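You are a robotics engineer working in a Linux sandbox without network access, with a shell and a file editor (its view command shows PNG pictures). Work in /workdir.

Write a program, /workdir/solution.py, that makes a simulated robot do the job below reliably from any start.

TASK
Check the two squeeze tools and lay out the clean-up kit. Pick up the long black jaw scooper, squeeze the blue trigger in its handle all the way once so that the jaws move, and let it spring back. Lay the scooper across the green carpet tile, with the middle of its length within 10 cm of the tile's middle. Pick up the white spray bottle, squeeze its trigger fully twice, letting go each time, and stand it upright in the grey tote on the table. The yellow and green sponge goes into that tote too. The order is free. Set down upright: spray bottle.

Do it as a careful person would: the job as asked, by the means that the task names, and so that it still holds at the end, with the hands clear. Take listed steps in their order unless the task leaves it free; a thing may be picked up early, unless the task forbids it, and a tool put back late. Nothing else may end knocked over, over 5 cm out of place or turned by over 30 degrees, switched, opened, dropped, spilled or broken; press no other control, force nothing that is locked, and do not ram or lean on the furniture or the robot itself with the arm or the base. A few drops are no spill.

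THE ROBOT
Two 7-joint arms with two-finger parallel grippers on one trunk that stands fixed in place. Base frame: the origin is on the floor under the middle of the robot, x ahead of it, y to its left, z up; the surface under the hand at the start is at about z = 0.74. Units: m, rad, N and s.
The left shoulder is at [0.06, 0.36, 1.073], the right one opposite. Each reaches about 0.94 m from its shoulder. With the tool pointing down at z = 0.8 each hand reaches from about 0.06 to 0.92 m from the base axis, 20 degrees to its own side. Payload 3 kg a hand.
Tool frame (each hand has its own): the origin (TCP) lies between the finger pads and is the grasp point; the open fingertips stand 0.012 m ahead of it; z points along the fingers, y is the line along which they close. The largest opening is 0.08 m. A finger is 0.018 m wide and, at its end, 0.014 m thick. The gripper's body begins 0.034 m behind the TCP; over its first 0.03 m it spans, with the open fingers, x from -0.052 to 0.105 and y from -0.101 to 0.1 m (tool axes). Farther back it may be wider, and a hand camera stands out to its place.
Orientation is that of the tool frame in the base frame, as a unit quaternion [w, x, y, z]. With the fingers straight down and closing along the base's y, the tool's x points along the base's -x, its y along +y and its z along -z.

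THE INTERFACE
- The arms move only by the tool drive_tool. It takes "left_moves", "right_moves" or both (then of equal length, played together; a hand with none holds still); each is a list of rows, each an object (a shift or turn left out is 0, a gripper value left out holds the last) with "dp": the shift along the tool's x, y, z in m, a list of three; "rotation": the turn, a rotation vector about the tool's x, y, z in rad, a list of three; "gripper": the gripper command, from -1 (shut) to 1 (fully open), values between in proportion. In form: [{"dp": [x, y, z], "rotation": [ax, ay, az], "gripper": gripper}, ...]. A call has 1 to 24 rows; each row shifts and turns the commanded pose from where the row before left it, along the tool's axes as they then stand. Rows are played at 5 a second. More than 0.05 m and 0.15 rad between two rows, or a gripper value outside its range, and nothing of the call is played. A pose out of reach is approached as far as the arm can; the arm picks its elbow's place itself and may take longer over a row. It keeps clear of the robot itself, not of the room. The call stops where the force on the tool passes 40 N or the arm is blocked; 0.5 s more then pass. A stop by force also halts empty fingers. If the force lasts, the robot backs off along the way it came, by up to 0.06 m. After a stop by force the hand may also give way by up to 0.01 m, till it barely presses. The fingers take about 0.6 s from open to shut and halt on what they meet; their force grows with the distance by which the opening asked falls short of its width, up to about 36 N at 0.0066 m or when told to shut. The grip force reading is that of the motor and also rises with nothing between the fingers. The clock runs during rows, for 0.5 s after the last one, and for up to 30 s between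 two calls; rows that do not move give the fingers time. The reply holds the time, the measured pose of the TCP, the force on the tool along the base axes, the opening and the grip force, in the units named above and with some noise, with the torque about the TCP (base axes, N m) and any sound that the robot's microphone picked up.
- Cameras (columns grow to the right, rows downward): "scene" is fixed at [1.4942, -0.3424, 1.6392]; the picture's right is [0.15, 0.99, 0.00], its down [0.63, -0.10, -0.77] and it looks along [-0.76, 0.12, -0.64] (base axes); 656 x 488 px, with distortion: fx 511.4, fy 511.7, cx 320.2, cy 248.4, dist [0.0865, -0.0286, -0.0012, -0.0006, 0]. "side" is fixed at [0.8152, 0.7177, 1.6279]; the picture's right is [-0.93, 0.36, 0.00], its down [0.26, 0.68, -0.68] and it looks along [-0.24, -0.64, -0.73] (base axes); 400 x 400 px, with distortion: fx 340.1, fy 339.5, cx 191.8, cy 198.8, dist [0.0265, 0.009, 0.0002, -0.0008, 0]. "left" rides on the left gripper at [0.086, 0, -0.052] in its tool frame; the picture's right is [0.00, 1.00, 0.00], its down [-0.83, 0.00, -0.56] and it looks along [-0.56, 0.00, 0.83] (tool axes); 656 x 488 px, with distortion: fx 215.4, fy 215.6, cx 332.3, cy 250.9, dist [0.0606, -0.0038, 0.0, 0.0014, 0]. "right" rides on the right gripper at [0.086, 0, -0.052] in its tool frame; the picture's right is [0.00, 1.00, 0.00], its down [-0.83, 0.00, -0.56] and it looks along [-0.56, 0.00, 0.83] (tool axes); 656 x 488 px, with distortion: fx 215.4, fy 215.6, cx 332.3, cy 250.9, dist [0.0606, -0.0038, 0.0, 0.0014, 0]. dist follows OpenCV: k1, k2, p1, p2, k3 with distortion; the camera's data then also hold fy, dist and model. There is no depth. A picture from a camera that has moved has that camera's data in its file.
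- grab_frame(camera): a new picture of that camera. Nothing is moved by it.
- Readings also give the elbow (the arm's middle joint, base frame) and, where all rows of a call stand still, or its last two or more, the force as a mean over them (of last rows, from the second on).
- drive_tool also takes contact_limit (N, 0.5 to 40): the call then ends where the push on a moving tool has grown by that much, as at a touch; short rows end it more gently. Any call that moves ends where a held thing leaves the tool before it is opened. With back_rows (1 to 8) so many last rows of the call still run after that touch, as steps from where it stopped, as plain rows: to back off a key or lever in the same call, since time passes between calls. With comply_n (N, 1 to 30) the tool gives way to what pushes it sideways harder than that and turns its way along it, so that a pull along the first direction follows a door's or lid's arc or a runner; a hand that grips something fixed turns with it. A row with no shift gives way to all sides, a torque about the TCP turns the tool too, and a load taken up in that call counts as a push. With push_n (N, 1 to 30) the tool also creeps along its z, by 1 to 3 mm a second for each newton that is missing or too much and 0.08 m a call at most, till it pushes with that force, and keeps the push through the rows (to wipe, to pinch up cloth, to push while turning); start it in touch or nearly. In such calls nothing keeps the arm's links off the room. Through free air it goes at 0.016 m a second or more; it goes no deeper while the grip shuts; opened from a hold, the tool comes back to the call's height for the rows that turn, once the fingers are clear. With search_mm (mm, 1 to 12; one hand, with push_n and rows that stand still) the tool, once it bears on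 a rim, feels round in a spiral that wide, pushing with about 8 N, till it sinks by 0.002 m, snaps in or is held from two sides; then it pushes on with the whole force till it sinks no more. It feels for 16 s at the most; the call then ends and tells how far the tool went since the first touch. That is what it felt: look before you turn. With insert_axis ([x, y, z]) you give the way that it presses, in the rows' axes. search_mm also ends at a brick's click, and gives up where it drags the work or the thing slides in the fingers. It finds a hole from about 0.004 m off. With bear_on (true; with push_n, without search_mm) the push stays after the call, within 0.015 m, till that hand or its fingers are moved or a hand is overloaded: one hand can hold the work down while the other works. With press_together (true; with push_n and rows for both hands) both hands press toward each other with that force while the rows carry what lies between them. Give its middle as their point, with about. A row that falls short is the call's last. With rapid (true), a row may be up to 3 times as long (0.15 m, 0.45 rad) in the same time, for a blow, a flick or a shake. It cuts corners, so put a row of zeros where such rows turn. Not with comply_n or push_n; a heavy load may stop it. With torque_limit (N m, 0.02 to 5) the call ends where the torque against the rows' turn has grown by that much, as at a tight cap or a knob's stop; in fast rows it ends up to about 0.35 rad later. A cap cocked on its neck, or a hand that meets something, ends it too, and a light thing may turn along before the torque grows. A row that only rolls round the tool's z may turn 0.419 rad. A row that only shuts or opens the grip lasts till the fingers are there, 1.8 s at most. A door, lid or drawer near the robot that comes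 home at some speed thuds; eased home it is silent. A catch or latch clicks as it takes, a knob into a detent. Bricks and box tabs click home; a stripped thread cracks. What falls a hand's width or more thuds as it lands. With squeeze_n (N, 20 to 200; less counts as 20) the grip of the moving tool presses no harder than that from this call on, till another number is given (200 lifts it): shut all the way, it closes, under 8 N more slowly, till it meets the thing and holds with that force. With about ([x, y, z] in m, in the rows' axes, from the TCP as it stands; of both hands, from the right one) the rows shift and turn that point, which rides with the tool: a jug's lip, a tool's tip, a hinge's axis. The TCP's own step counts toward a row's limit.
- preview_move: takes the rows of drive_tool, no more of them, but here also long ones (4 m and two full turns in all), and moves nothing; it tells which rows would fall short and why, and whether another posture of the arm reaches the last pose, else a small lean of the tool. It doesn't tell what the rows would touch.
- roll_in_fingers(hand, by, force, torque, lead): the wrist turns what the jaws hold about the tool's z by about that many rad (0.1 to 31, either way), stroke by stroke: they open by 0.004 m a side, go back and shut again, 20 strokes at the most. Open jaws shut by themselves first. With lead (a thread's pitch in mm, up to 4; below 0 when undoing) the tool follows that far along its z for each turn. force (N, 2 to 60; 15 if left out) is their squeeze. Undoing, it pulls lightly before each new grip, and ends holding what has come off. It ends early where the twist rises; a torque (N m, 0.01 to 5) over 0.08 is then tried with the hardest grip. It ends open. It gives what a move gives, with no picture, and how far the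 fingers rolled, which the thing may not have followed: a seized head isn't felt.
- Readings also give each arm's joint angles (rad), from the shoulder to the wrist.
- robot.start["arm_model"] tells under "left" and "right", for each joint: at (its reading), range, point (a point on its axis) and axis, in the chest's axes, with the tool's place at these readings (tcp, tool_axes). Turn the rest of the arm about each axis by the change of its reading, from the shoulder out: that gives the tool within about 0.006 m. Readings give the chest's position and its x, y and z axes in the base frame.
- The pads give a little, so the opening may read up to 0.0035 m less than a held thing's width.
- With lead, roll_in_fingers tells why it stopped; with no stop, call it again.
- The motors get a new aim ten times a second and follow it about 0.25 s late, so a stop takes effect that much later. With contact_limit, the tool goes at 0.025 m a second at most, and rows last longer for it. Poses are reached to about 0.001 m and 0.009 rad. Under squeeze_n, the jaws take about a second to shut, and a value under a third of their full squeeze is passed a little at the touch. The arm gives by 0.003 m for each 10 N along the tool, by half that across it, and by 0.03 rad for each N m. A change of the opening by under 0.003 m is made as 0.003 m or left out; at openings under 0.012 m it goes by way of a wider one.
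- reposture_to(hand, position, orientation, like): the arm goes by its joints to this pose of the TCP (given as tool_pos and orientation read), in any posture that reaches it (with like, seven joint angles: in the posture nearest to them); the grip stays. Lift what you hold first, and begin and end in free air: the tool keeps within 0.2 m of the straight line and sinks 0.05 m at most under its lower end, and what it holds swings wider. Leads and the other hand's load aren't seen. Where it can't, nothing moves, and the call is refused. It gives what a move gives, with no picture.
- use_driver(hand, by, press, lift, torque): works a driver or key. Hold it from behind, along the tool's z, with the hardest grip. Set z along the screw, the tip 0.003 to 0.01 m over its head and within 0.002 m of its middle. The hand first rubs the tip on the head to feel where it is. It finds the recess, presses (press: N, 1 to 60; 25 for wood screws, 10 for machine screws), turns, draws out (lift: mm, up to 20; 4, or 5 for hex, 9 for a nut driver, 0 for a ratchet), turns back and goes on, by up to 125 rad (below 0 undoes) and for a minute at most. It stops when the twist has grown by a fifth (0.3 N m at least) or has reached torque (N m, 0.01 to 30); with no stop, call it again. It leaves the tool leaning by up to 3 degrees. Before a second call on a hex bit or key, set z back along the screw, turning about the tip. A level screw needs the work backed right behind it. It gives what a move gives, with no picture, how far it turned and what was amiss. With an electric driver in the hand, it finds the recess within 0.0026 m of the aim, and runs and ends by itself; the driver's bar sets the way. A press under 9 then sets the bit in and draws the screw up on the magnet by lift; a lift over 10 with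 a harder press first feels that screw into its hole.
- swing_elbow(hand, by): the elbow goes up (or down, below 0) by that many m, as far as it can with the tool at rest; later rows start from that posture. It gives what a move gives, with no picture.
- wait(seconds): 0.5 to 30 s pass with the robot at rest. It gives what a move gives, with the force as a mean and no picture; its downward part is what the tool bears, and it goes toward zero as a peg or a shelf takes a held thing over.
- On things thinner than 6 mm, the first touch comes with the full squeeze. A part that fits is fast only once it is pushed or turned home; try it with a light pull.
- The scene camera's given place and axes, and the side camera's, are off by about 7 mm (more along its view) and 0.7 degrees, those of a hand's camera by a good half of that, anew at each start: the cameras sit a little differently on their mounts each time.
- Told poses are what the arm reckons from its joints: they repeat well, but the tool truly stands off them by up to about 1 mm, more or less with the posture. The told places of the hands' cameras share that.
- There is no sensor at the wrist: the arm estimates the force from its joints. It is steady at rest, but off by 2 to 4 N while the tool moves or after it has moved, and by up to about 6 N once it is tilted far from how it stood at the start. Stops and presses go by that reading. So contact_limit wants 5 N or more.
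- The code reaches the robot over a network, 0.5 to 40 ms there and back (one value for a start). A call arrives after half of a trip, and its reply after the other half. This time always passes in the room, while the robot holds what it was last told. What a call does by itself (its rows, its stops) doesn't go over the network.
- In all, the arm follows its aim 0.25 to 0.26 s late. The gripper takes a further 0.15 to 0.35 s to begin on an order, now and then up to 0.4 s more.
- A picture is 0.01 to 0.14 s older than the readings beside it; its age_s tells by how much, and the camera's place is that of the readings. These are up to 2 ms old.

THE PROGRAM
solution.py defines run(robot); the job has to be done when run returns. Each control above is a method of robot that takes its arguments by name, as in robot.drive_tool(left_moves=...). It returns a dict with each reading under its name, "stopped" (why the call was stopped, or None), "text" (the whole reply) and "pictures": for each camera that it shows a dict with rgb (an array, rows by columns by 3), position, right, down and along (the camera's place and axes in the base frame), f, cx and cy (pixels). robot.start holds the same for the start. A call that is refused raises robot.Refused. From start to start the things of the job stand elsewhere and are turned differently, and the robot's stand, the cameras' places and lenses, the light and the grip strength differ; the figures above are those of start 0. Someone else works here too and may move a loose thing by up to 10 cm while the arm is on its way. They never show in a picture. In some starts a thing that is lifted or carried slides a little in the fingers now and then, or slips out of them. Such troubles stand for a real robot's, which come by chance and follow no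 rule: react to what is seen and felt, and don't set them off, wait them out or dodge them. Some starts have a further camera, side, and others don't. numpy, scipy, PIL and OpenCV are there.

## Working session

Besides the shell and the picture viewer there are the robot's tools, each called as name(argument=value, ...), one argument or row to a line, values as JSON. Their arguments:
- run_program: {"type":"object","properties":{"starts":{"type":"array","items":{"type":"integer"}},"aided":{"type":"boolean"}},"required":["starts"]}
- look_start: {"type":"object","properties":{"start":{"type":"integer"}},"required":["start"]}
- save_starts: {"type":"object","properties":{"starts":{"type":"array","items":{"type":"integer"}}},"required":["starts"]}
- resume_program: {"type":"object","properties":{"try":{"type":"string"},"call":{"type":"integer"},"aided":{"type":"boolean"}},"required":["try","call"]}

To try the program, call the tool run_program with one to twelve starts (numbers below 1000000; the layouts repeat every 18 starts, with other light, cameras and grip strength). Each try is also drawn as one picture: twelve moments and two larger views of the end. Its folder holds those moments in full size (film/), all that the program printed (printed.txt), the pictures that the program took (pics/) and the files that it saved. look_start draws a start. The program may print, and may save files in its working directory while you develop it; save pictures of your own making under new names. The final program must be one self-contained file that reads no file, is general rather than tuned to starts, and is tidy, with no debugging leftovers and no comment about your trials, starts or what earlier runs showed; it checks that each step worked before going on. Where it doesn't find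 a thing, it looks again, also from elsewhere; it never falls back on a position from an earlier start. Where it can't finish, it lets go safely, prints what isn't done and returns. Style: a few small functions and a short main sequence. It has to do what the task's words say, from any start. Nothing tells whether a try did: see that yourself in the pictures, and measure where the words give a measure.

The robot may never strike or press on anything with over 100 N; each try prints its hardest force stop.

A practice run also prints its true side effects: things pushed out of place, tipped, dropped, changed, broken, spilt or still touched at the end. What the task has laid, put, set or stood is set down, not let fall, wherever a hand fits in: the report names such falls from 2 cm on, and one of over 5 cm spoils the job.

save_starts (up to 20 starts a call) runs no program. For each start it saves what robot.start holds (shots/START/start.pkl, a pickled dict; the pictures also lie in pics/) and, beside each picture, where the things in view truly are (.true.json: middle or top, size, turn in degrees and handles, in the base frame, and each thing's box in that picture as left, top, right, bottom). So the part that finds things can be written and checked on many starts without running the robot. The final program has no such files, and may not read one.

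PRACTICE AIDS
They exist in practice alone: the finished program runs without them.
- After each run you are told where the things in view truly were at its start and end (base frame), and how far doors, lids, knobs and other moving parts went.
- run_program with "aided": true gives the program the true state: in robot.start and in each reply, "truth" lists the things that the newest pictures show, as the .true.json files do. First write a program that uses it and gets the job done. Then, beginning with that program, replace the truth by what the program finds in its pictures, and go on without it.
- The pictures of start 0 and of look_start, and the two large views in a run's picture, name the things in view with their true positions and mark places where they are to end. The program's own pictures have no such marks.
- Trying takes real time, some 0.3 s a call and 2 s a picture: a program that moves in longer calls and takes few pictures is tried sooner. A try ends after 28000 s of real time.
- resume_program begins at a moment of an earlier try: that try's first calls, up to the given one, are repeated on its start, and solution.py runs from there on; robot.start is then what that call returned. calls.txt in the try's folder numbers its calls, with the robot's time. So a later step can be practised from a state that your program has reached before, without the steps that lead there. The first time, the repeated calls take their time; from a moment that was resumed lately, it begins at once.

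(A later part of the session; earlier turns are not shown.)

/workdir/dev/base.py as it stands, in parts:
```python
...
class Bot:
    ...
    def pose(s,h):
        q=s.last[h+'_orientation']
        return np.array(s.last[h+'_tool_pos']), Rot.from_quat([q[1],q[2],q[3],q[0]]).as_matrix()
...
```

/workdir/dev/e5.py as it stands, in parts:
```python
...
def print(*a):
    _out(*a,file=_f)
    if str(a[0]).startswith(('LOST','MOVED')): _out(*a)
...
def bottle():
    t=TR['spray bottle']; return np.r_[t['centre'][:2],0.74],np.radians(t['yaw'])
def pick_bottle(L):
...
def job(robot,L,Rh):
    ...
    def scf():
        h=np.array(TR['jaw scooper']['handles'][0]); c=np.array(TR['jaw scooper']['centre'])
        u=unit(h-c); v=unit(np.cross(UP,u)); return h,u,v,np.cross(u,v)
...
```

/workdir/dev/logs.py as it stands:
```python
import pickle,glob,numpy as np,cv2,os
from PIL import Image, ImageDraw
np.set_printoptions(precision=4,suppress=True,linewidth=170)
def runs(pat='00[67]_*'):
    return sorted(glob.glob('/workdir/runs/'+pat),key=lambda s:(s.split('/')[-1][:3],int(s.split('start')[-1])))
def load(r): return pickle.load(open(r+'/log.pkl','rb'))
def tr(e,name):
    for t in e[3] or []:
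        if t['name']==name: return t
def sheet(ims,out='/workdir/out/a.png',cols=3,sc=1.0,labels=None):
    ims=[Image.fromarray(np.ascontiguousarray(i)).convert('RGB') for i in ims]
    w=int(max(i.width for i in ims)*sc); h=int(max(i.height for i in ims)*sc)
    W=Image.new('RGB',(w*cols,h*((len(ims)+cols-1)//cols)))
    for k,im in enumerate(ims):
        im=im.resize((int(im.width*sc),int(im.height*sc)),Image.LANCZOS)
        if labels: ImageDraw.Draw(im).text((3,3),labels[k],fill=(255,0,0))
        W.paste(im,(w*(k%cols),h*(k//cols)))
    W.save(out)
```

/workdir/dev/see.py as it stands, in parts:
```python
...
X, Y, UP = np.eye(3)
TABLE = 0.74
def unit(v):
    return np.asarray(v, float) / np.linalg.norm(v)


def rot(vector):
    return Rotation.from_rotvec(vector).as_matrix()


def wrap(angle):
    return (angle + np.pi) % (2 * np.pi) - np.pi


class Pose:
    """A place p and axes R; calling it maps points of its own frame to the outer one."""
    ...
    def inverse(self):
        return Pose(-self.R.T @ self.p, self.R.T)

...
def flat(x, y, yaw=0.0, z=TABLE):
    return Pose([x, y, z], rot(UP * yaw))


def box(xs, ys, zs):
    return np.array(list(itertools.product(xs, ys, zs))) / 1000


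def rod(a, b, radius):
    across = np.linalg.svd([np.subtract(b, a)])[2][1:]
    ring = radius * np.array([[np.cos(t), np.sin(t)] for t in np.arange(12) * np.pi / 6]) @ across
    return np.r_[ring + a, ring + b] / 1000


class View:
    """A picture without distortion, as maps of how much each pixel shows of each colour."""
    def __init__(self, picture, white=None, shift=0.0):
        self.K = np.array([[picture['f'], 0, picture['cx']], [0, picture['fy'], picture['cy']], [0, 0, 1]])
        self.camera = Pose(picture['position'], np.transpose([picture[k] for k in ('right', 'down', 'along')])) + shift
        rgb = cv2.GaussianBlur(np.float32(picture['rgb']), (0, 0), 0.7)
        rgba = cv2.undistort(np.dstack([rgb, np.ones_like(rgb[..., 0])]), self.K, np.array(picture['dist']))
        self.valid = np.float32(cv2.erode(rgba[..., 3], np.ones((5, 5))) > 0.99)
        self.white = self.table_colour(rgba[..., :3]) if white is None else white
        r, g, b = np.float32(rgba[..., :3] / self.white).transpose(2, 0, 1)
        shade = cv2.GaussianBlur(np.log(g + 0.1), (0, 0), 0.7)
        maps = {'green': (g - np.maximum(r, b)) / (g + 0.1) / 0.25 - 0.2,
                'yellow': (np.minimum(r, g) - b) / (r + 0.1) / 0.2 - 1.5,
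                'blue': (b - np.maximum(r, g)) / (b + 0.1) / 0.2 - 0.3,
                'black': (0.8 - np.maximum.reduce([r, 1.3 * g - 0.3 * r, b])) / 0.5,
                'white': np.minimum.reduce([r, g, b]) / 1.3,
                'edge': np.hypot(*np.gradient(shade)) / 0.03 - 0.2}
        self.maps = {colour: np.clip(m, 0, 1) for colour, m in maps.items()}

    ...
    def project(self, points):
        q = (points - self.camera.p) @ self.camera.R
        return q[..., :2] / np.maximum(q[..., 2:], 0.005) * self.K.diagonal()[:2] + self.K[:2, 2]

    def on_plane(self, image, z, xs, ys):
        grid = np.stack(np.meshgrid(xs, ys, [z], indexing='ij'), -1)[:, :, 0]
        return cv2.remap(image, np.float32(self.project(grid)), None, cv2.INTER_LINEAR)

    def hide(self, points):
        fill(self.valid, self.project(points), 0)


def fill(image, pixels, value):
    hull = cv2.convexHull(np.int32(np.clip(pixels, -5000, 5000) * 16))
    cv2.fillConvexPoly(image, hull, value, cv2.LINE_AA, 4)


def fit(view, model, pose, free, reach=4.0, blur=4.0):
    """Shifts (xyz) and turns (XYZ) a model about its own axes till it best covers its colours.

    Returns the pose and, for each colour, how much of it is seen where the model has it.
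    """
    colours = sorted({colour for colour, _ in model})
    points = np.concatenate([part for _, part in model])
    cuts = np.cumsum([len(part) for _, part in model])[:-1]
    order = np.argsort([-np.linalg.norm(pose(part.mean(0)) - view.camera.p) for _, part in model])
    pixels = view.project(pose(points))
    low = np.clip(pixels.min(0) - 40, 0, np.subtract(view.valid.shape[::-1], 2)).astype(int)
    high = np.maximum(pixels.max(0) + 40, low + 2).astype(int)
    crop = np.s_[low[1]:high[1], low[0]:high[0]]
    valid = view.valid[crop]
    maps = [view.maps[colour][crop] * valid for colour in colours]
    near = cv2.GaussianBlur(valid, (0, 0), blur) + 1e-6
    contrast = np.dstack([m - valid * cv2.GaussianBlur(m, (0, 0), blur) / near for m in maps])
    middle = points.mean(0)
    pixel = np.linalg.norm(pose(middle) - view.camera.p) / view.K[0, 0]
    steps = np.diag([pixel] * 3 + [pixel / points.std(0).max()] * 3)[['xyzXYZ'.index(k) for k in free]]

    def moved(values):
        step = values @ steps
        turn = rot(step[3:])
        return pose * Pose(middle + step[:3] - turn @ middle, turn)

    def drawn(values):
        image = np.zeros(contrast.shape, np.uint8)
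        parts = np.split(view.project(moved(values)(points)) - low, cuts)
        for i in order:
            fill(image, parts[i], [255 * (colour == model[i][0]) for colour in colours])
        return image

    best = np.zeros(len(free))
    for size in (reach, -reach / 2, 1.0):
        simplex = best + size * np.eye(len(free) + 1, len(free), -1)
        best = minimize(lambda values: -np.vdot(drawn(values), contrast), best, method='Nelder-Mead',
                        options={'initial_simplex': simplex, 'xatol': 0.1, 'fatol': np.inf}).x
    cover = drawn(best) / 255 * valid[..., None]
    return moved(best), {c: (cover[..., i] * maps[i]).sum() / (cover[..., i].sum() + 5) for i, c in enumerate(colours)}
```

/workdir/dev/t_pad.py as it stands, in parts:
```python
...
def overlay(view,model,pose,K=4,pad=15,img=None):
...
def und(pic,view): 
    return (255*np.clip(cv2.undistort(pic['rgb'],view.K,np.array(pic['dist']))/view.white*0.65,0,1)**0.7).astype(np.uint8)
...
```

View /workdir/out/a.png

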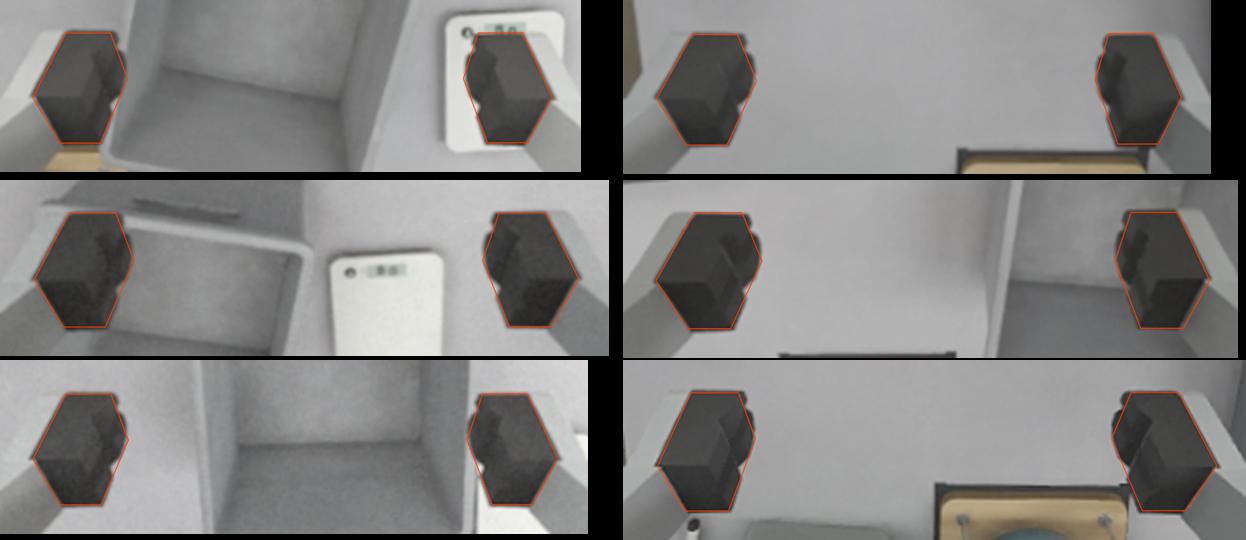

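```bash
cd /workdir/dev && cat > lib.py <<'E'
from t_pad import *
PADS=[('black',box((-8,8.5),(s*40,s*49),(-6.2,8.5))) for s in(-1,1)]
class Run:
    def __init__(s,r):
        s.name=r.split('/')[-1]; s.L=load(r); s.cal={}
        for e in s.L[:2]:
            v=View(e[2]); T=Pose(e[4],e[5])
            P=fit(v,PADS,fit(v,PADS,T,'xyz',8,8)[0],'xyz',2,3)[0]
            s.cal[e[1]]=(v.white,-(T.inverse()*P).p)
    def all(s,*tags): return [e for e in s.L if e[0] in tags and e[1] in s.cal]
    def view(s,e):
        w,d=s.cal[e[1]]; v=View(e[2],w,e[5]@d); v.img=und(e[2],v); v.e=e
        T=Pose(e[4],e[5]); h=e[6]*500
        for k in(-1,1):
            v.hide(T(np.r_[box((-10,10),(k*(h-1),k*(h+15)),(10,-8))]))
            v.hide(T(np.r_[box((-10,10),(k*(h+6),k*(h+18)),(-5,)),box((-14,14),(k*(h+12),k*(h+48)),(-50,))]))
        v.valid[430:]=0
        return v
def bpose(e):
    t=tr(e,'spray bottle'); return flat(*t['centre'][:2],np.radians(t['yaw']),t['centre'][2]-0.135)
def spose(e):
    t=tr(e,'jaw scooper'); h=np.array(t['handles'][0]); u=unit(h-t['centre']); v=unit(np.cross(UP,u))
    return Pose(h,np.c_[u,v,np.cross(u,v)])
def rect(v,P,a,b,ar,br,res,grid=10):
    A=np.arange(*ar,res); B=np.arange(br[1],br[0],-res)
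    G=P((A[None,:,None]*a+B[:,None,None]*b)/1000)
    im=cv2.remap(v.img,np.float32(v.project(G)),None,cv2.INTER_CUBIC); ov=im.copy()
    for g in range(int(np.ceil(ar[0]/grid))*grid,ar[1],grid):
        x=int(round((g-ar[0])/res)); cv2.line(ov,(x,0),(x,9999),(255,0,0) if g%(5*grid)==0 else (0,255,255),1)
    for g in range(int(np.ceil(br[0]/grid))*grid,br[1],grid):
        y=int(round((br[1]-g)/res)); cv2.line(ov,(0,y),(9999,y),(255,0,0) if g%(5*grid)==0 else (0,255,255),1)
    im=cv2.addWeighted(im,.75,ov,.25,0)
    for g in range(int(np.ceil(ar[0]/grid/5))*grid*5,ar[1],grid*5): cv2.putText(im,str(g),(int((g-ar[0])/res),12),0,.45,(255,255,0),1)
    for g in range(int(np.ceil(br[0]/grid/5))*grid*5,br[1],grid*5): cv2.putText(im,str(g),(0,int((br[1]-g)/res)),0,.45,(255,255,0),1)
    return im
E
python -c "
from lib import *
ims=[]
R=Run('/workdir/runs/007_start10')
e=R.all('side')[0]; print(tr(e,'spray bottle')); ims.append(rect(R.view(e),bpose(e),X,UP,(-80,80),(90,285),0.3))
e=R.all('bottle2')[0]; ims.append(rect(R.view(e),bpose(e)*Pose([0,0,0.27]),X,Y,(-80,80),(-60,60),0.3))
R=Run('/workdir/runs/007_start12')
e=R.all('bottle2')[0]; ims.append(rect(R.view(e),bpose(e)*Pose([0,0,0.27]),X,Y,(-80,80),(-60,60),0.3))
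sheet(ims,cols=3)
R=Run('/workdir/runs/007_start10')
ims=[]
e=R.all('scooper')[0]; ims.append(rect(R.view(e),spose(e),X,Y,(-780,50),(-100,100),0.55))
e=R.all('handle0')[0]; ims.append(rect(R.view(e),spose(e),X,Y,(-350,65),(-70,70),0.275))
sheet(ims,'/workdir/out/b.png',cols=1)
"

```

```text
{'name': 'spray bottle', 'centre': [0.422, -0.149, 0.936], 'size': [0.111, 0.058, 0.27], 'yaw': 180.0, 'tilt': 1, 'foot_top_z': [0.8, 1.072]}
```

View /workdir/out/a.png

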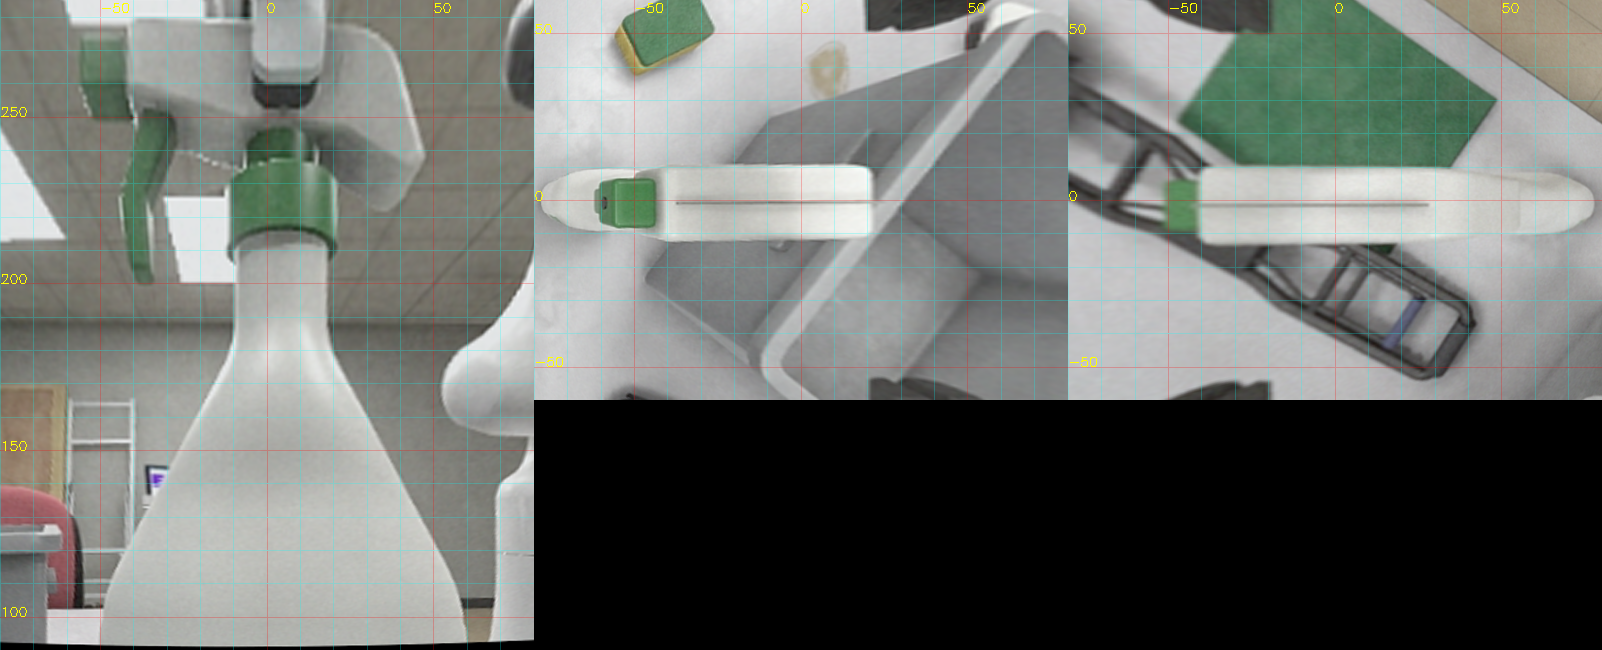

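View /workdir/out/b.png

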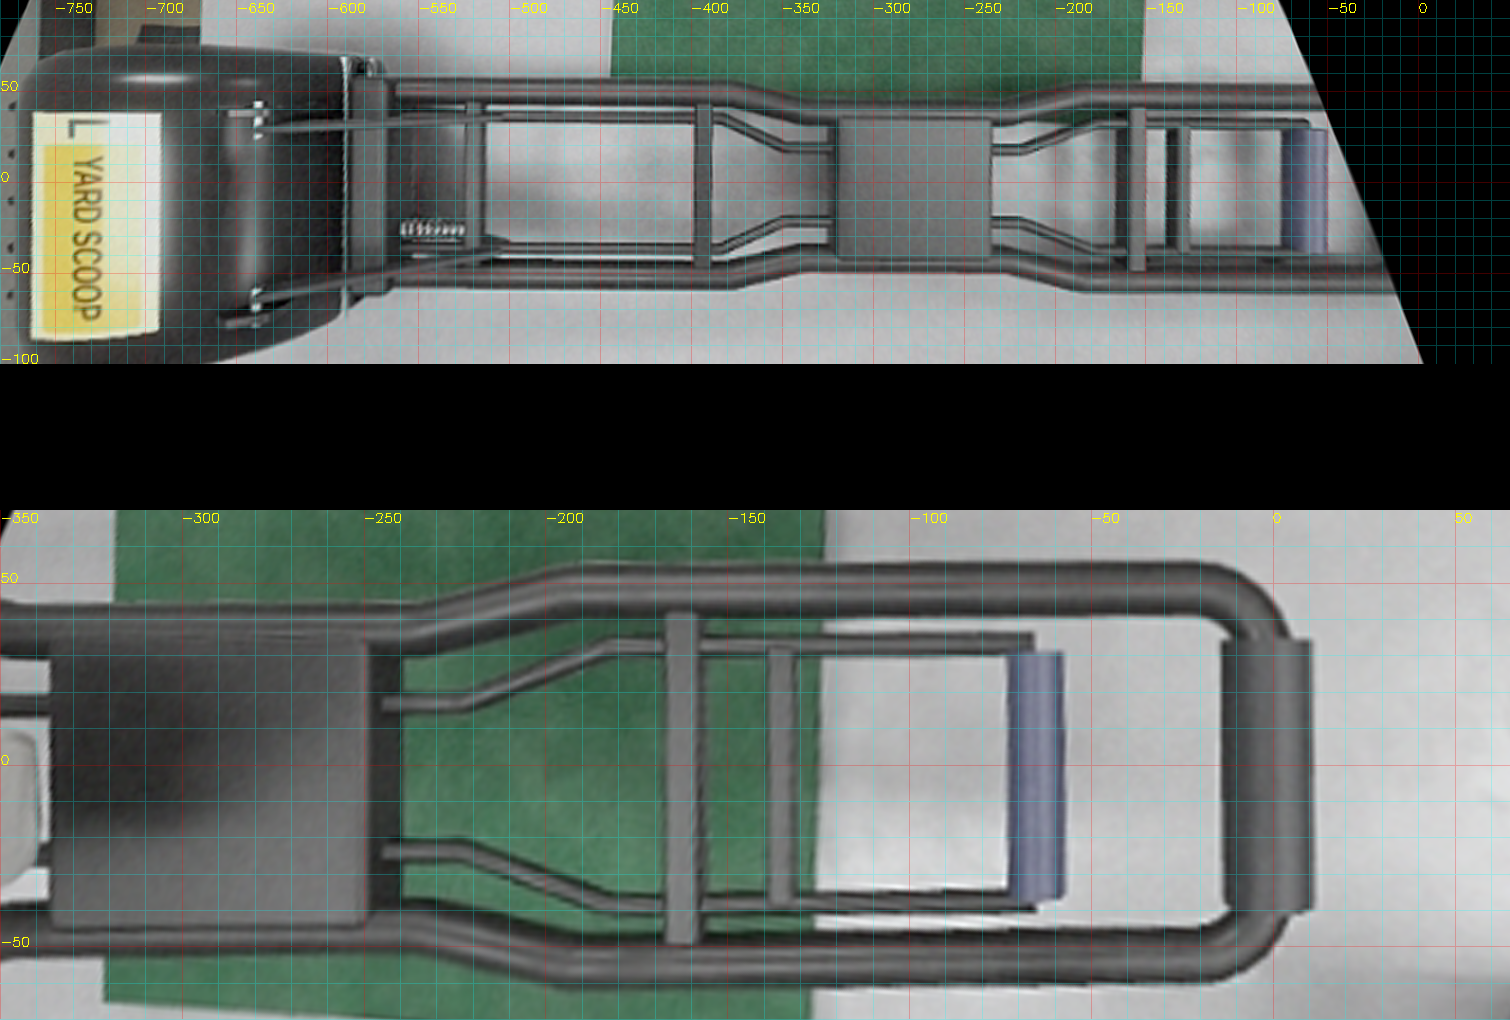

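```bash
cd /workdir/dev && cat >> see.py <<'E'


def scan(views, model, yaws, xs, ys, count=3):
    """The best places for a model that rests on the table, from the pictures laid out at its parts' heights."""
    cell = xs[1] - xs[0]
    keys = [(colour, round(part[:, 2].mean(), 2)) for colour, part in model]
    layers = {}
    for colour, z in set(keys):
        total, seen = 0, 1e-3
        for view in views:
            valid = view.on_plane(view.valid, TABLE + z, xs, ys)
            total += contrast(view.on_plane(view.maps[colour], TABLE + z, xs, ys), valid, 0.02 / cell)
            seen += valid
        layers[colour, z] = total / np.sqrt(seen)
    half = int(max(np.hypot(*part.T[:2]).max() for _, part in model) / cell) + 2
    scores = np.zeros((len(yaws), len(xs), len(ys)), np.float32)
    for score, yaw in zip(scores, yaws):
        stencils = {key: np.zeros((2 * half + 1,) * 2, np.uint8) for key in layers}
        for key, (_, part) in zip(keys, model):
            fill(stencils[key], flat(0, 0, yaw)(part)[:, 1::-1] / cell + half, 255)
        for key, stencil in stencils.items():
            score += cv2.filter2D(layers[key], -1, np.float32(stencil), borderType=cv2.BORDER_CONSTANT)
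    for _ in range(count):
        k, i, j = np.unravel_index(scores.argmax(), scores.shape)
        yield flat(xs[i], ys[j], yaws[k])
        scores[np.ix_(np.cos(yaws - yaws[k]) > 0.5, abs(xs - xs[i]) < 0.04, abs(ys - ys[j]) < 0.04)] = -np.inf


def contrast(image, valid, blur):
    around = cv2.GaussianBlur(image * valid, (0, 0), blur) / (cv2.GaussianBlur(valid, (0, 0), blur) + 1e-6)
    return (image - around) * valid


def placed(pose, model):
    return [(colour, pose(part)) for colour, part in model]


def slab(outline, half):
    return np.array([(x, y, z) for x, z in outline for y in (-half, half)]) / 1000


def rails(course, radius):
    return [('black', rod((a, side * v, 0), (b, side * w, 0), radius))
            for side in (-1, 1) for (a, v), (b, w) in zip(course, course[1:])]


PADS = [('black', box((-8, 8.5), (40 * side, 49 * side), (-6.2, 8.5))) for side in (-1, 1)]
TILE = [('green', box((-160, 160), (-130, 130), (5,)))]
SPONGE = [('yellow', box((-46, 46), (-30, 30), (0, 24))), ('green', box((-46, 46), (-30, 30), (24, 32)))]
TOTE = [('edge', box(xs, ys, (180,))) for d in (0, 11) for s in (-1, 1)
        for xs, ys in (((-165, 165), (s * (150 - d),)), ((s * (180 - d),), (-135, 135)))]
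SPRAYER = [('white', slab([(-45, 246), (-45, 270), (17, 270), (33, 261), (41, 235)], 11)),
           ('green', box((-59, -45), (-7, 7), (251, 267))),
           ('green', slab([(-40, 247), (-33, 247), (-40, 222), (-47, 222)], 6)),
           ('green', slab([(-47, 222), (-40, 222), (-39, 202), (-44, 202)], 6)),
           ('green', rod((0, 0, 210), (0, 0, 231), 16))]
BOTTLE = SPRAYER + [('white', rod((0, 0, 180), (0, 0, 210), 13.5)),
                    ('white', np.r_[rod((0, 0, 95), (0, 0, 110), 54) * [1, 0.53, 1], rod((0, 0, 179), (0, 0, 180), 15)])]
HANDLE = (rails([(0, 40), (-6, 49), (-18, 52), (-195, 52), (-235, 41), (-340, 41)], 7.5)
          + rails([(-65, 35), (-185, 35), (-222, 20), (-240, 20)], 2.5)
          + [('black', rod((0, -37, 0), (0, 37, 0), 12)), ('blue', rod((-64, -34, 0), (-64, 34, 0), 7.5)),
             ('black', box((-165, -156), (-46, 46), (-5, 5))), ('black', box((-136, -130), (-35, 35), (-3, 3))),
             ('black', box((-327, -238), (-40, 40), (-16, 16)))])
SCOOPER = (HANDLE + rails([(-340, 41), (-385, 52), (-570, 52)], 7.5)
           + rails([(-327, 20), (-350, 20), (-385, 36), (-560, 36)], 2.5)
           + [('black', box((-402, -393), (-46, 46), (-5, 5))), ('black', box((-520, -512), (-36, 36), (-4, 4))),
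              ('black', box((-590, -570), (-58, 58), (-12, 12)))])
SCOOPER_REST = Pose([0, 0, 0.012], rot(Y * 0.104))
E
python - <<'E'
s=open('/workdir/dev/see.py').read()
s=s.replace("""    maps = [view.maps[colour][crop] * valid for colour in colours]
    near = cv2.GaussianBlur(valid, (0, 0), blur) + 1e-6
    contrast = np.dstack([m - valid * cv2.GaussianBlur(m, (0, 0), blur) / near for m in maps])
""","""    maps = [view.maps[colour][crop] for colour in colours]
    gains = np.dstack([contrast(m, valid, blur) for m in maps])
""").replace("np.zeros(contrast.shape","np.zeros(gains.shape").replace("drawn(values), contrast)","drawn(values), gains)")
open('/workdir/dev/see.py','w').write(s)
E
cat > t_scan.py <<'E'
from lib import *
import sys
def truth(e,name):
    if name=='bottle': return bpose(e)*Pose([0.0035,0,0]),1
    if name=='scooper': P=spose(e); return flat(*P.p[:2],P.yaw),1
    if name=='sponge':
        t=tr(e,'sponge'); c=np.array(t['corners']); d=sorted([c[1]-c[0],c[2]-c[1]],key=np.linalg.norm)[1]
        return flat(*t['centre'][:2],np.arctan2(d[1],d[0])),2
    t=tr(e,{'tile':'carpet tile','tote':'grey tote'}[name]); return flat(*t['centre'][:2],np.radians(t['yaw'])),2
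def err(P,T,sym): return np.r_[(T.R.T@(P.p-T.p))[:2]*1000,np.degrees(wrap((P.yaw-T.yaw)*sym)/sym)]
MOD={'tile':(TILE,36,2),'sponge':(SPONGE,18,2),'tote':(TOTE,60,2),'bottle':(BOTTLE,36,1),'scooper':(placed(SCOOPER_REST,SCOOPER),120,1)}
if __name__=='__main__':
  out={}
  for r in runs():
    R=Run(r); es=R.all('survey'); V=[R.view(e) for e in es]
    for n in sys.argv[1:]:
        M,k,sym=MOD[n]; t=time.time()
        for e in es:
            try: T,_=truth(e,n); break
            except TypeError: pass
        C=list(scan(V,M,np.arange(k)*2*np.pi/k/sym,np.arange(0.15,1.1,0.005),np.arange(-0.9,0.7,0.005)))
        E=[err(c,T,sym) for c in C]; rank=[i for i,x in enumerate(E) if np.hypot(*x[:2])<20 and abs(x[2])<25]
        i=rank[0] if rank else 0
        out.setdefault(n,[]).append('%s r%s %s'%(R.name[9:],rank[:1],E[i].round(0).astype(int).tolist())); dt=time.time()-t
        out[n+'t']=[str(round(dt,1))]
  for n in out: print(n,'; '.join(out[n]))
E
python t_scan.py tile sponge tote bottle scooper
```

```text
tile 1 r[0] [10, -10, 0]; 2 r[0] [0, 0, 0]; 3 r[0] [10, 0, 0]; 4 r[0] [0, 0, 0]; 5 r[0] [5, 0, 0]; 6 r[0] [5, 0, 0]; 7 r[0] [0, 0, 0]; 8 r[0] [1, -1, 0]; 9 r[0] [0, -5, 0]; 10 r[0] [5, 5, 0]; 11 r[0] [5, -1, 2]; 12 r[0] [5, 0, 0]; 13 r[0] [0, 0, 0]; 14 r[0] [0, 0, 0]; 15 r[0] [5, 0, 0]; 16 r[0] [8, 1, -1]; 17 r[0] [-5, 0, 0]; 21 r[0] [10, 5, 0]
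tilet 0.1
sponge 1 r[0] [3, 4, -5]; 2 r[0] [-3, 7, -5]; 3 r[0] [-6, 3, 4]; 4 r[0] [0, -1, 0]; 5 r[0] [4, 1, -2]; 6 r[0] [0, 7, -3]; 7 r[0] [4, 4, 0]; 8 r[0] [1, -3, 1]; 9 r[0] [2, 2, -1]; 10 r[0] [2, 6, 3]; 11 r[0] [2, 11, 0]; 12 r[0] [2, 2, 3]; 13 r[0] [0, 1, -4]; 14 r[0] [3, 1, -4]; 15 r[0] [1, -1, 1]; 16 r[0] [0, 0, 2]; 17 r[0] [6, 2, 0]; 21 r[0] [-2, 6, 4]
sponget 0.1
tote 1 r[0] [-2, 7, 0]; 2 r[0] [0, 15, 1]; 3 r[0] [-3, 4, 1]; 4 r[0] [5, 3, 0]; 5 r[0] [2, -3, -1]; 6 r[0] [-1, -1, 1]; 7 r[0] [-10, 1, 0]; 8 r[0] [1, 0, 1]; 9 r[0] [-3, -2, 0]; 10 r[0] [1, -3, 0]; 11 r[0] [-2, 4, 2]; 12 r[0] [3, 1, 1]; 13 r[0] [2, 11, -1]; 14 r[0] [3, 9, 0]; 15 r[0] [0, 0, 0]; 16 r[0] [-2, 4, 1]; 17 r[0] [0, -2, 0]; 21 r[0] [-2, -1, 1]
totet 0.2
bottle 1 r[0] [5, -8, -3]; 2 r[0] [-3, 8, 8]; 3 r[0] [-5, -1, 5]; 4 r[0] [5, -1, 0]; 5 r[0] [-4, -3, -6]; 6 r[0] [-2, -13, -9]; 7 r[0] [3, 0, -2]; 8 r[] [-22, -6, 1]; 9 r[0] [-2, 7, 13]; 10 r[] [-4, -231, 69]; 11 r[0] [-3, -4, 4]; 12 r[] [-34, -21, -125]; 13 r[0] [1, -6, -9]; 14 r[] [589, -508, -57]; 15 r[0] [-10, -3, -1]; 16 r[] [-32, -2, -6]; 17 r[0] [3, -1, -3]; 21 r[0] [-1, -4, 5]
bottlet 0.6
scooper 1 r[0] [-5, 10, 1]; 2 r[0] [0, -5, -2]; 3 r[0] [0, 5, 1]; 4 r[0] [5, 10, 1]; 5 r[0] [0, 5, 1]; 6 r[0] [0, 5, 1]; 7 r[0] [5, 10, 1]; 8 r[0] [5, 5, 1]; 9 r[0] [0, 10, 1]; 10 r[0] [-5, 5, 1]; 11 r[0] [-5, 5, 1]; 12 r[0] [0, 10, 1]; 13 r[0] [0, 10, 1]; 14 r[0] [0, 5, 1]; 15 r[0] [0, 5, 1]; 16 r[0] [0, -10, -2]; 17 r[0] [5, -5, -2]; 21 r[0] [0, 0, 1]
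scoopert 3.8
```

```bash
cd /workdir/dev && cat > t_v.py <<'E'
from t_scan import *
ims=[]
for r in ['007_start10','007_start12','007_start14','007_start8']:
    R=Run('/workdir/runs/'+r)
    for e in R.all('survey')[:1]+R.all('survey2')[1:]:
        v=R.view(e); T,_=truth(e,'bottle'); c=v.project(T([0,0,.15])).astype(int); s=np.s_[max(0,c[1]-60):c[1]+60,max(0,c[0]-70):c[0]+70]
        m=(np.dstack([v.maps['white'],v.maps['green'],v.maps['white']])*255).astype(np.uint8)
        ims.append(cv2.resize(np.hstack([v.img[s],m[s]]),None,fx=2,fy=2))
R=Run('/workdir/runs/006_start2'); e=R.all('survey')[0]; v=R.view(e); T,_=truth(e,'tote')
ims.append(rect(v,T*Pose([0,0,.18]),Y,-X,(-190,190),(100,210),0.68))
R=Run('/workdir/runs/007_start15'); e=R.all('tote')[0]; v=R.view(e); T,_=truth(e,'tote')
ims.append(rect(v,T*Pose([0,0,.18]),Y,-X,(-190,190),(100,210),0.68))
ims.append(rect(v,T*Pose([0,0,.18]),Y,-X,(-190,190),(-210,-100),0.68))
sheet(ims,cols=3)
E
python t_v.py
```

```text
(no output)
```

View /workdir/out/a.png

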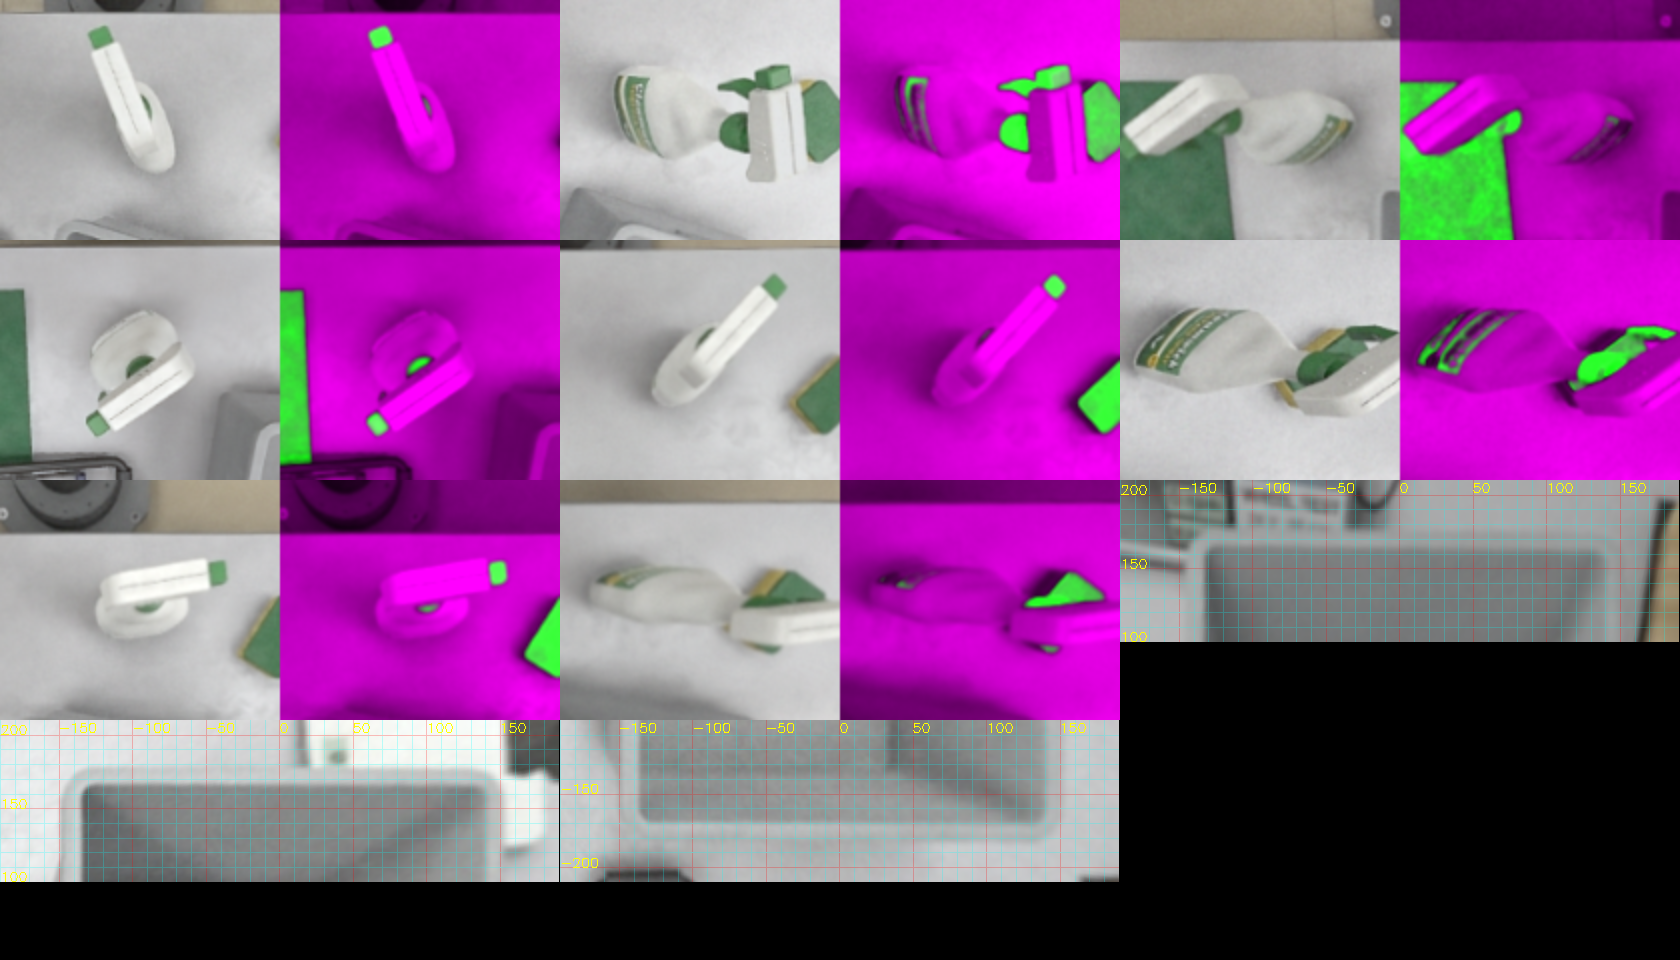

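```bash
cd /workdir/dev && python - <<'E'
s=open('/workdir/dev/see.py').read()
a=s.index('def fit(view'); b=s.index('def scan(')
s=s[:a]+'''class Patch:
    """The part of a view round a model, on which the model can be drawn in any pose nearby."""

    def __init__(self, view, model, pose, blur):
        self.view, self.colours = view, sorted({colour for colour, _ in model})
        model = sorted(model, key=lambda item: -np.linalg.norm(pose(item[1].mean(0)) - view.camera.p))
        self.inks = [[255 * (colour == c) for c in self.colours] for colour, _ in model]
        self.points = np.concatenate([part for _, part in model])
        self.cuts = np.cumsum([len(part) for _, part in model])[:-1]
        pixels = view.project(pose(self.points))
        self.corner = np.clip(pixels.min(0) - 30, 0, np.subtract(view.valid.shape[::-1], 2)).astype(int)
        end = np.maximum(pixels.max(0) + 30, self.corner + 2).astype(int)
        crop = np.s_[self.corner[1]:end[1], self.corner[0]:end[0]]
        self.valid = view.valid[crop]
        self.maps = np.dstack([view.maps[colour][crop] for colour in self.colours])
        self.gains = np.dstack([contrast(view.maps[colour][crop], self.valid, blur) for colour in self.colours])

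    def draw(self, pose):
        image = np.zeros(self.maps.shape, np.uint8)
        for pixels, ink in zip(np.split(self.view.project(pose(self.points)) - self.corner, self.cuts), self.inks):
            fill(image, pixels, ink)
        return image

    def matches(self, pose):
        """For each colour that should show, the share of it that does."""
        cover = self.draw(pose) / 255 * self.valid[..., None]
        return [hit / area for hit, area in zip((cover * self.maps).sum((0, 1)), cover.sum((0, 1))) if area > 40]


def fit(views, model, pose, free='xyZ', blur=4.0):
    """Shifts (xyz) and turns (XYZ) a model about its own axes till it best covers its colours.

    Returns the pose and how well the worst colour matches there, from 0 to 1.
    """
    patches = [Patch(view, model, pose, blur) for view in views]
    points = patches[0].points
    middle = points.mean(0)
    pixel = min(np.linalg.norm(pose(middle) - view.camera.p) / view.K[0, 0] for view in views)
    steps = np.diag([pixel] * 3 + [pixel / points.std(0).max()] * 3)[['xyzXYZ'.index(k) for k in free]]

    def moved(values):
        step = values @ steps
        turn = rot(step[3:])
        return pose * Pose(middle + step[:3] - turn @ middle, turn)

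    def cost(values):
        return -sum(np.vdot(patch.draw(moved(values)), patch.gains) for patch in patches)

    best = np.zeros(len(free))
    for size in (blur, -blur / 2, 1.0):
        options = {'initial_simplex': best + size * np.eye(len(free) + 1, len(free), -1), 'xatol': 0.1, 'fatol': np.inf}
        best = minimize(cost, best, method='Nelder-Mead', options=options).x
    return moved(best), min([m for patch in patches for m in patch.matches(moved(best))], default=0.0)


'''+s[b:]
a=s.index("TOTE = "); b=s.index("SPRAYER")
s=s[:a]+"""TOTE = [('edge', box(xs, ys, (180,))) for side in (-1, 1)
        for xs, ys in (((-160, 160), (138 * side,)), ((168 * side,), (-130, 130)))]
"""+s[b:]
open('/workdir/dev/see.py','w').write(s)
s=open('lib.py').read()
s=s.replace("P=fit(v,PADS,fit(v,PADS,T,'xyz',8,8)[0],'xyz',2,3)[0]","P=fit([v],PADS,fit([v],PADS,T,'xyz',8)[0],'xyz',3)[0]")
open('lib.py','w').write(s)
E
cat > t_scan2.py <<'E'
from t_scan import *
MOD['bottle']=(SPRAYER,36,1)
out={}
for r in runs():
    R=Run(r); a=R.all('survey'); b=R.all('survey2'); 
    for n in sys.argv[1:]:
        es=[a[0],b[1]] if n in('bottle','sponge','tote') else [a[1]]
        V=[R.view(e) for e in es]
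        M,k,sym=MOD[n]; t=time.time()
        for e in es:
            try: T,_=truth(e,n); break
            except TypeError: pass
        C=[fit(V,M,c) for c in scan(V,M,np.arange(k)*2*np.pi/k/sym,np.arange(0.15,1.1,0.005),np.arange(-0.9,0.7,0.005),6)]
        E=[err(c[0],T,sym) for c in C]; rank=[i for i,x in enumerate(E) if np.hypot(*x[:2])<20 and abs(x[2])<25]
        i=rank[0] if rank else 0
        out.setdefault(n,[]).append('%s r%s %s %.2f/%.2f'%(R.name[9:],rank[:1],E[i].round(0).astype(int).tolist(),C[i][1],max([c[1] for j,c in enumerate(C) if j not in rank]+[0]))); dt=time.time()-t
        out[n+'t']=[str(round(dt,1))]
for n in out: print(n,'; '.join(out[n]))
E
python t_scan2.py tile sponge tote bottle
```

```text
tile 1 r[0] [0, 3, 1] 0.75/0.65; 2 r[0] [-1, 3, 0] 0.67/0.58; 3 r[0] [-5, 3, 0] 0.73/0.63; 4 r[0] [-1, 1, 0] 0.76/0.66; 5 r[0] [-1, 5, 0] 0.75/0.65; 6 r[0] [1, 6, 0] 0.75/0.65; 7 r[0] [-4, 6, 0] 0.69/0.60; 8 r[0] [6, -3, 1] 0.78/0.67; 9 r[0] [1, 3, 0] 0.79/0.68; 10 r[0] [0, 3, -1] 0.73/0.63; 11 r[0] [6, 1, 0] 0.77/0.66; 12 r[0] [2, 0, 0] 0.78/0.67; 13 r[0] [0, 6, 0] 0.72/0.63; 14 r[0] [1, 3, 0] 0.71/0.62; 15 r[0] [-2, 1, 0] 0.76/0.65; 16 r[0] [-3, 3, 0] 0.75/0.64; 17 r[0] [-7, 2, 0] 0.78/0.68; 21 r[0] [-5, 7, 1] 0.69/0.60
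tilet 0.1
sponge 1 r[0] [1, 2, 0] 0.00/0.00; 2 r[0] [-4, -2, -1] 0.00/0.00; 3 r[0] [4, -10, 0] 0.00/0.00; 4 r[0] [1, -3, -1] 0.00/0.00; 5 r[0] [0, -1, 0] 0.04/0.04; 6 r[0] [0, 0, 1] 0.00/0.00; 7 r[0] [1, 4, -2] 0.00/0.00; 8 r[0] [-1, -4, 0] 0.00/0.00; 9 r[0] [-1, 2, -2] 0.00/0.00; 10 r[0] [1, 4, 1] 0.00/0.00; 11 r[0] [-1, 3, 0] 0.17/0.14; 12 r[0] [0, 2, -1] 0.10/0.00; 13 r[0] [3, -1, 0] 0.00/0.00; 14 r[0] [4, 0, 0] 0.02/0.01; 15 r[0] [4, 0, 1] 0.00/0.00; 16 r[0] [-2, -1, -1] 0.00/0.00; 17 r[0] [5, -2, 0] 0.00/0.18; 21 r[0] [1, -8, 1] 0.00/0.00
sponget 0.2
tote 1 r[0] [1, 6, 0] 0.84/0.67; 2 r[0] [0, 1, 0] 0.94/0.55; 3 r[0] [-1, 5, 0] 0.87/0.69; 4 r[0] [0, -2, 0] 0.99/0.62; 5 r[0] [0, 0, 0] 0.95/0.64; 6 r[0] [0, 0, 0] 0.98/0.62; 7 r[0] [-13, 2, 0] 0.82/0.52; 8 r[0] [4, -2, 0] 0.87/0.68; 9 r[0] [-1, 1, 0] 0.87/0.65; 10 r[0] [2, -2, 1] 0.99/0.62; 11 r[0] [-4, 2, 0] 0.90/0.64; 12 r[0] [0, 2, 0] 0.93/0.59; 13 r[0] [0, -2, 0] 0.93/0.54; 14 r[0] [2, -1, 1] 0.98/0.63; 15 r[0] [-1, 1, 0] 0.96/0.71; 16 r[0] [-2, 0, 0] 0.98/0.56; 17 r[0] [3, -3, 0] 0.99/0.72; 21 r[1] [-2, 1, 0] 0.79/0.78
totet 0.3
bottle 1 r[0] [1, -1, 1] 0.40/0.55; 2 r[0] [-5, 2, 1] 0.47/0.08; 3 r[0] [1, 1, -2] 0.59/0.46; 4 r[0] [2, -1, -2] 0.58/0.57; 5 r[0] [-2, 2, 2] 0.66/0.47; 6 r[0] [0, 0, -1] 0.54/0.41; 7 r[0] [0, 2, 1] 0.55/0.51; 8 r[] [440, 0, -6] 0.40/0.40; 9 r[0] [-2, 0, 1] 0.60/0.59; 10 r[0] [2, -3, -1] 0.65/0.53; 11 r[0] [1, -3, -1] 0.59/0.53; 12 r[0] [-1, -1, -1] 0.50/0.49; 13 r[0] [2, -1, -1] 0.64/0.49; 14 r[0] [2, -1, 0] 0.51/0.47; 15 r[0] [0, 0, -2] 0.53/0.50; 16 r[0] [3, 0, 0] 0.63/0.54; 17 r[0] [1, -4, -3] 0.54/0.59; 21 r[0] [2, -3, -2] 0.60/0.43
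bottlet 0.6
```

```bash
cd /workdir/dev && python - <<'E'
s=open('/workdir/dev/see.py').read()
a=s.index('    def matches('); b=s.index('def fit(')
s=s[:a]+'''    def likeness(self, pose):
        """The correlation of the drawn model with the picture round it, or None if it is out of sight."""
        drawn = np.float32(self.draw(pose)) / 255
        inside = drawn.max(2)
        if (inside * self.valid).sum() < max(30, 0.3 * inside.sum()):
            return None
        near = cv2.dilate(inside, np.ones((7, 7))) > 0
        ideal = np.dstack([contrast(layer, self.valid, self.blur) for layer in drawn.transpose(2, 0, 1)])[near]
        return np.vdot(ideal, self.gains[near]) / (np.linalg.norm(ideal) * np.linalg.norm(self.gains[near]) + 1e-6)


'''+s[b:]
s=s.replace("self.view, self.colours = view, sorted","self.view, self.blur, self.colours = view, blur, sorted")
s=s.replace("        self.maps = np.dstack([view.maps[colour][crop] for colour in self.colours])\n","").replace("self.maps.shape","self.gains.shape")
s=s.replace("    return moved(best), min([m for patch in patches for m in patch.matches(moved(best))], default=0.0)",
"    seen = [value for value in (patch.likeness(moved(best)) for patch in patches) if value is not None]\n    return moved(best), np.mean(seen) if seen else 0.0")
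s=s.replace("(np.minimum(r, g) - b) / (r + 0.1) / 0.2 - 1.5","(np.minimum(r, g) - b) / (r + 0.1) / 0.3 - 0.3").replace("/ (g + 0.1) / 0.25 - 0.2","/ (g + 0.1) / 0.2 - 0.2")
open('/workdir/dev/see.py','w').write(s)
E
python t_scan2.py tile sponge tote bottle
cat > t_v.py <<'E'
from t_scan import *
ims=[]
for r in ['007_start10','007_start12','007_start9','006_start3']:
    R=Run('/workdir/runs/'+r)
    for e in R.all('survey2')[1:]+R.all('sponge')[:1]+R.all('sponge_in'):
        v=R.view(e); T,_=truth(e,'sponge'); T.p[2]=tr(e,'sponge')['top_z']-.032
        m=(np.dstack([v.maps['yellow'],v.maps['green'],v.maps['white']*.5])*255).astype(np.uint8)
        ims.append(np.hstack([overlay(v,SPONGE,T,K=2,img=v.img),overlay(v,[(SPONGE[0][0],SPONGE[0][1])],T,K=2,img=m)[:0]]) if 0 else overlay(v,SPONGE,T,K=2,img=v.img)); ims.append(overlay(v,SPONGE,T,K=2,img=m))
sheet(ims,cols=6)
E
python t_v.py
```

```text
tile 1 r[0] [2, 2, 1] 0.44/0.52; 2 r[0] [0, 3, -1] 0.41/0.52; 3 r[0] [-5, 3, 0] 0.50/0.55; 4 r[0] [0, 1, 0] 0.46/0.53; 5 r[0] [-1, 5, 0] 0.46/0.52; 6 r[0] [1, 5, 1] 0.47/0.53; 7 r[0] [-2, 5, 0] 0.44/0.53; 8 r[0] [5, -2, 1] 0.55/0.51; 9 r[0] [2, 3, 0] 0.53/0.53; 10 r[0] [1, 3, -1] 0.48/0.54; 11 r[0] [3, -1, 0] 0.51/0.52; 12 r[0] [3, 0, 0] 0.52/0.54; 13 r[0] [1, 6, 0] 0.42/0.52; 14 r[0] [2, 2, 0] 0.47/0.54; 15 r[0] [-2, 1, 0] 0.50/0.54; 16 r[0] [-2, 3, 0] 0.54/0.54; 17 r[0] [-6, 1, -1] 0.47/0.53; 21 r[0] [-5, 6, 1] 0.44/0.51
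tilet 0.1
sponge 1 r[0] [3, 2, 1] 0.71/0.42; 2 r[0] [-3, -2, -1] 0.72/0.37; 3 r[0] [4, -10, -1] 0.34/0.47; 4 r[0] [1, -2, 0] 0.71/0.30; 5 r[0] [3, 0, -1] 0.55/0.44; 6 r[0] [0, 0, 1] 0.73/0.49; 7 r[0] [2, 4, 0] 0.54/0.40; 8 r[0] [0, -3, -1] 0.47/0.35; 9 r[0] [-2, 2, -2] 0.47/0.33; 10 r[0] [0, 4, 1] 0.58/0.29; 11 r[0] [-1, 3, 0] 0.72/0.48; 12 r[0] [0, 0, 0] 0.61/0.30; 13 r[0] [4, -1, 0] 0.56/0.37; 14 r[0] [4, 1, 1] 0.55/0.33; 15 r[0] [3, -1, 1] 0.59/0.37; 16 r[0] [0, 0, -1] 0.66/0.35; 17 r[0] [7, -2, 0] 0.65/0.38; 21 r[0] [3, -7, 1] 0.37/0.45
sponget 0.2
tote 1 r[0] [1, 6, 0] 0.31/0.29; 2 r[0] [0, 1, 0] 0.40/0.28; 3 r[0] [-1, 5, 0] 0.29/0.29; 4 r[0] [0, -2, 0] 0.40/0.24; 5 r[0] [0, 0, 0] 0.40/0.28; 6 r[0] [0, 0, 0] 0.37/0.24; 7 r[0] [-13, 2, 0] 0.36/0.26; 8 r[0] [4, -2, 0] 0.29/0.29; 9 r[0] [-1, 1, 0] 0.21/0.24; 10 r[0] [2, -2, 1] 0.43/0.30; 11 r[0] [-4, 2, 0] 0.39/0.25; 12 r[0] [0, 2, 0] 0.35/0.19; 13 r[0] [0, -2, 0] 0.28/0.22; 14 r[0] [2, -1, 1] 0.40/0.26; 15 r[0] [-1, 1, 0] 0.44/0.32; 16 r[0] [-2, 0, 0] 0.44/0.30; 17 r[0] [3, -3, 0] 0.42/0.29; 21 r[1] [-2, 1, 0] 0.24/0.30
totet 0.3
bottle 1 r[0] [0, -2, -1] 0.53/0.34; 2 r[0] [-5, 2, 1] 0.53/0.37; 3 r[0] [1, 1, -2] 0.45/0.37; 4 r[0] [2, -1, -2] 0.58/0.37; 5 r[0] [-2, 1, 3] 0.44/0.38; 6 r[0] [0, -1, -1] 0.53/0.38; 7 r[0] [1, 1, 0] 0.46/0.32; 8 r[4] [-20, 0, 3] 0.17/0.36; 9 r[0] [-2, -1, 2] 0.48/0.37; 10 r[0] [2, -2, -1] 0.53/0.36; 11 r[0] [1, -3, -1] 0.55/0.39; 12 r[0] [0, -1, -1] 0.47/0.39; 13 r[0] [2, -1, -1] 0.49/0.35; 14 r[0] [2, -1, 0] 0.46/0.37; 15 r[0] [0, 1, -1] 0.47/0.36; 16 r[0] [2, 0, -1] 0.47/0.34; 17 r[0] [1, -3, -1] 0.52/0.38; 21 r[0] [2, -3, -2] 0.38/0.29
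bottlet 0.6
```

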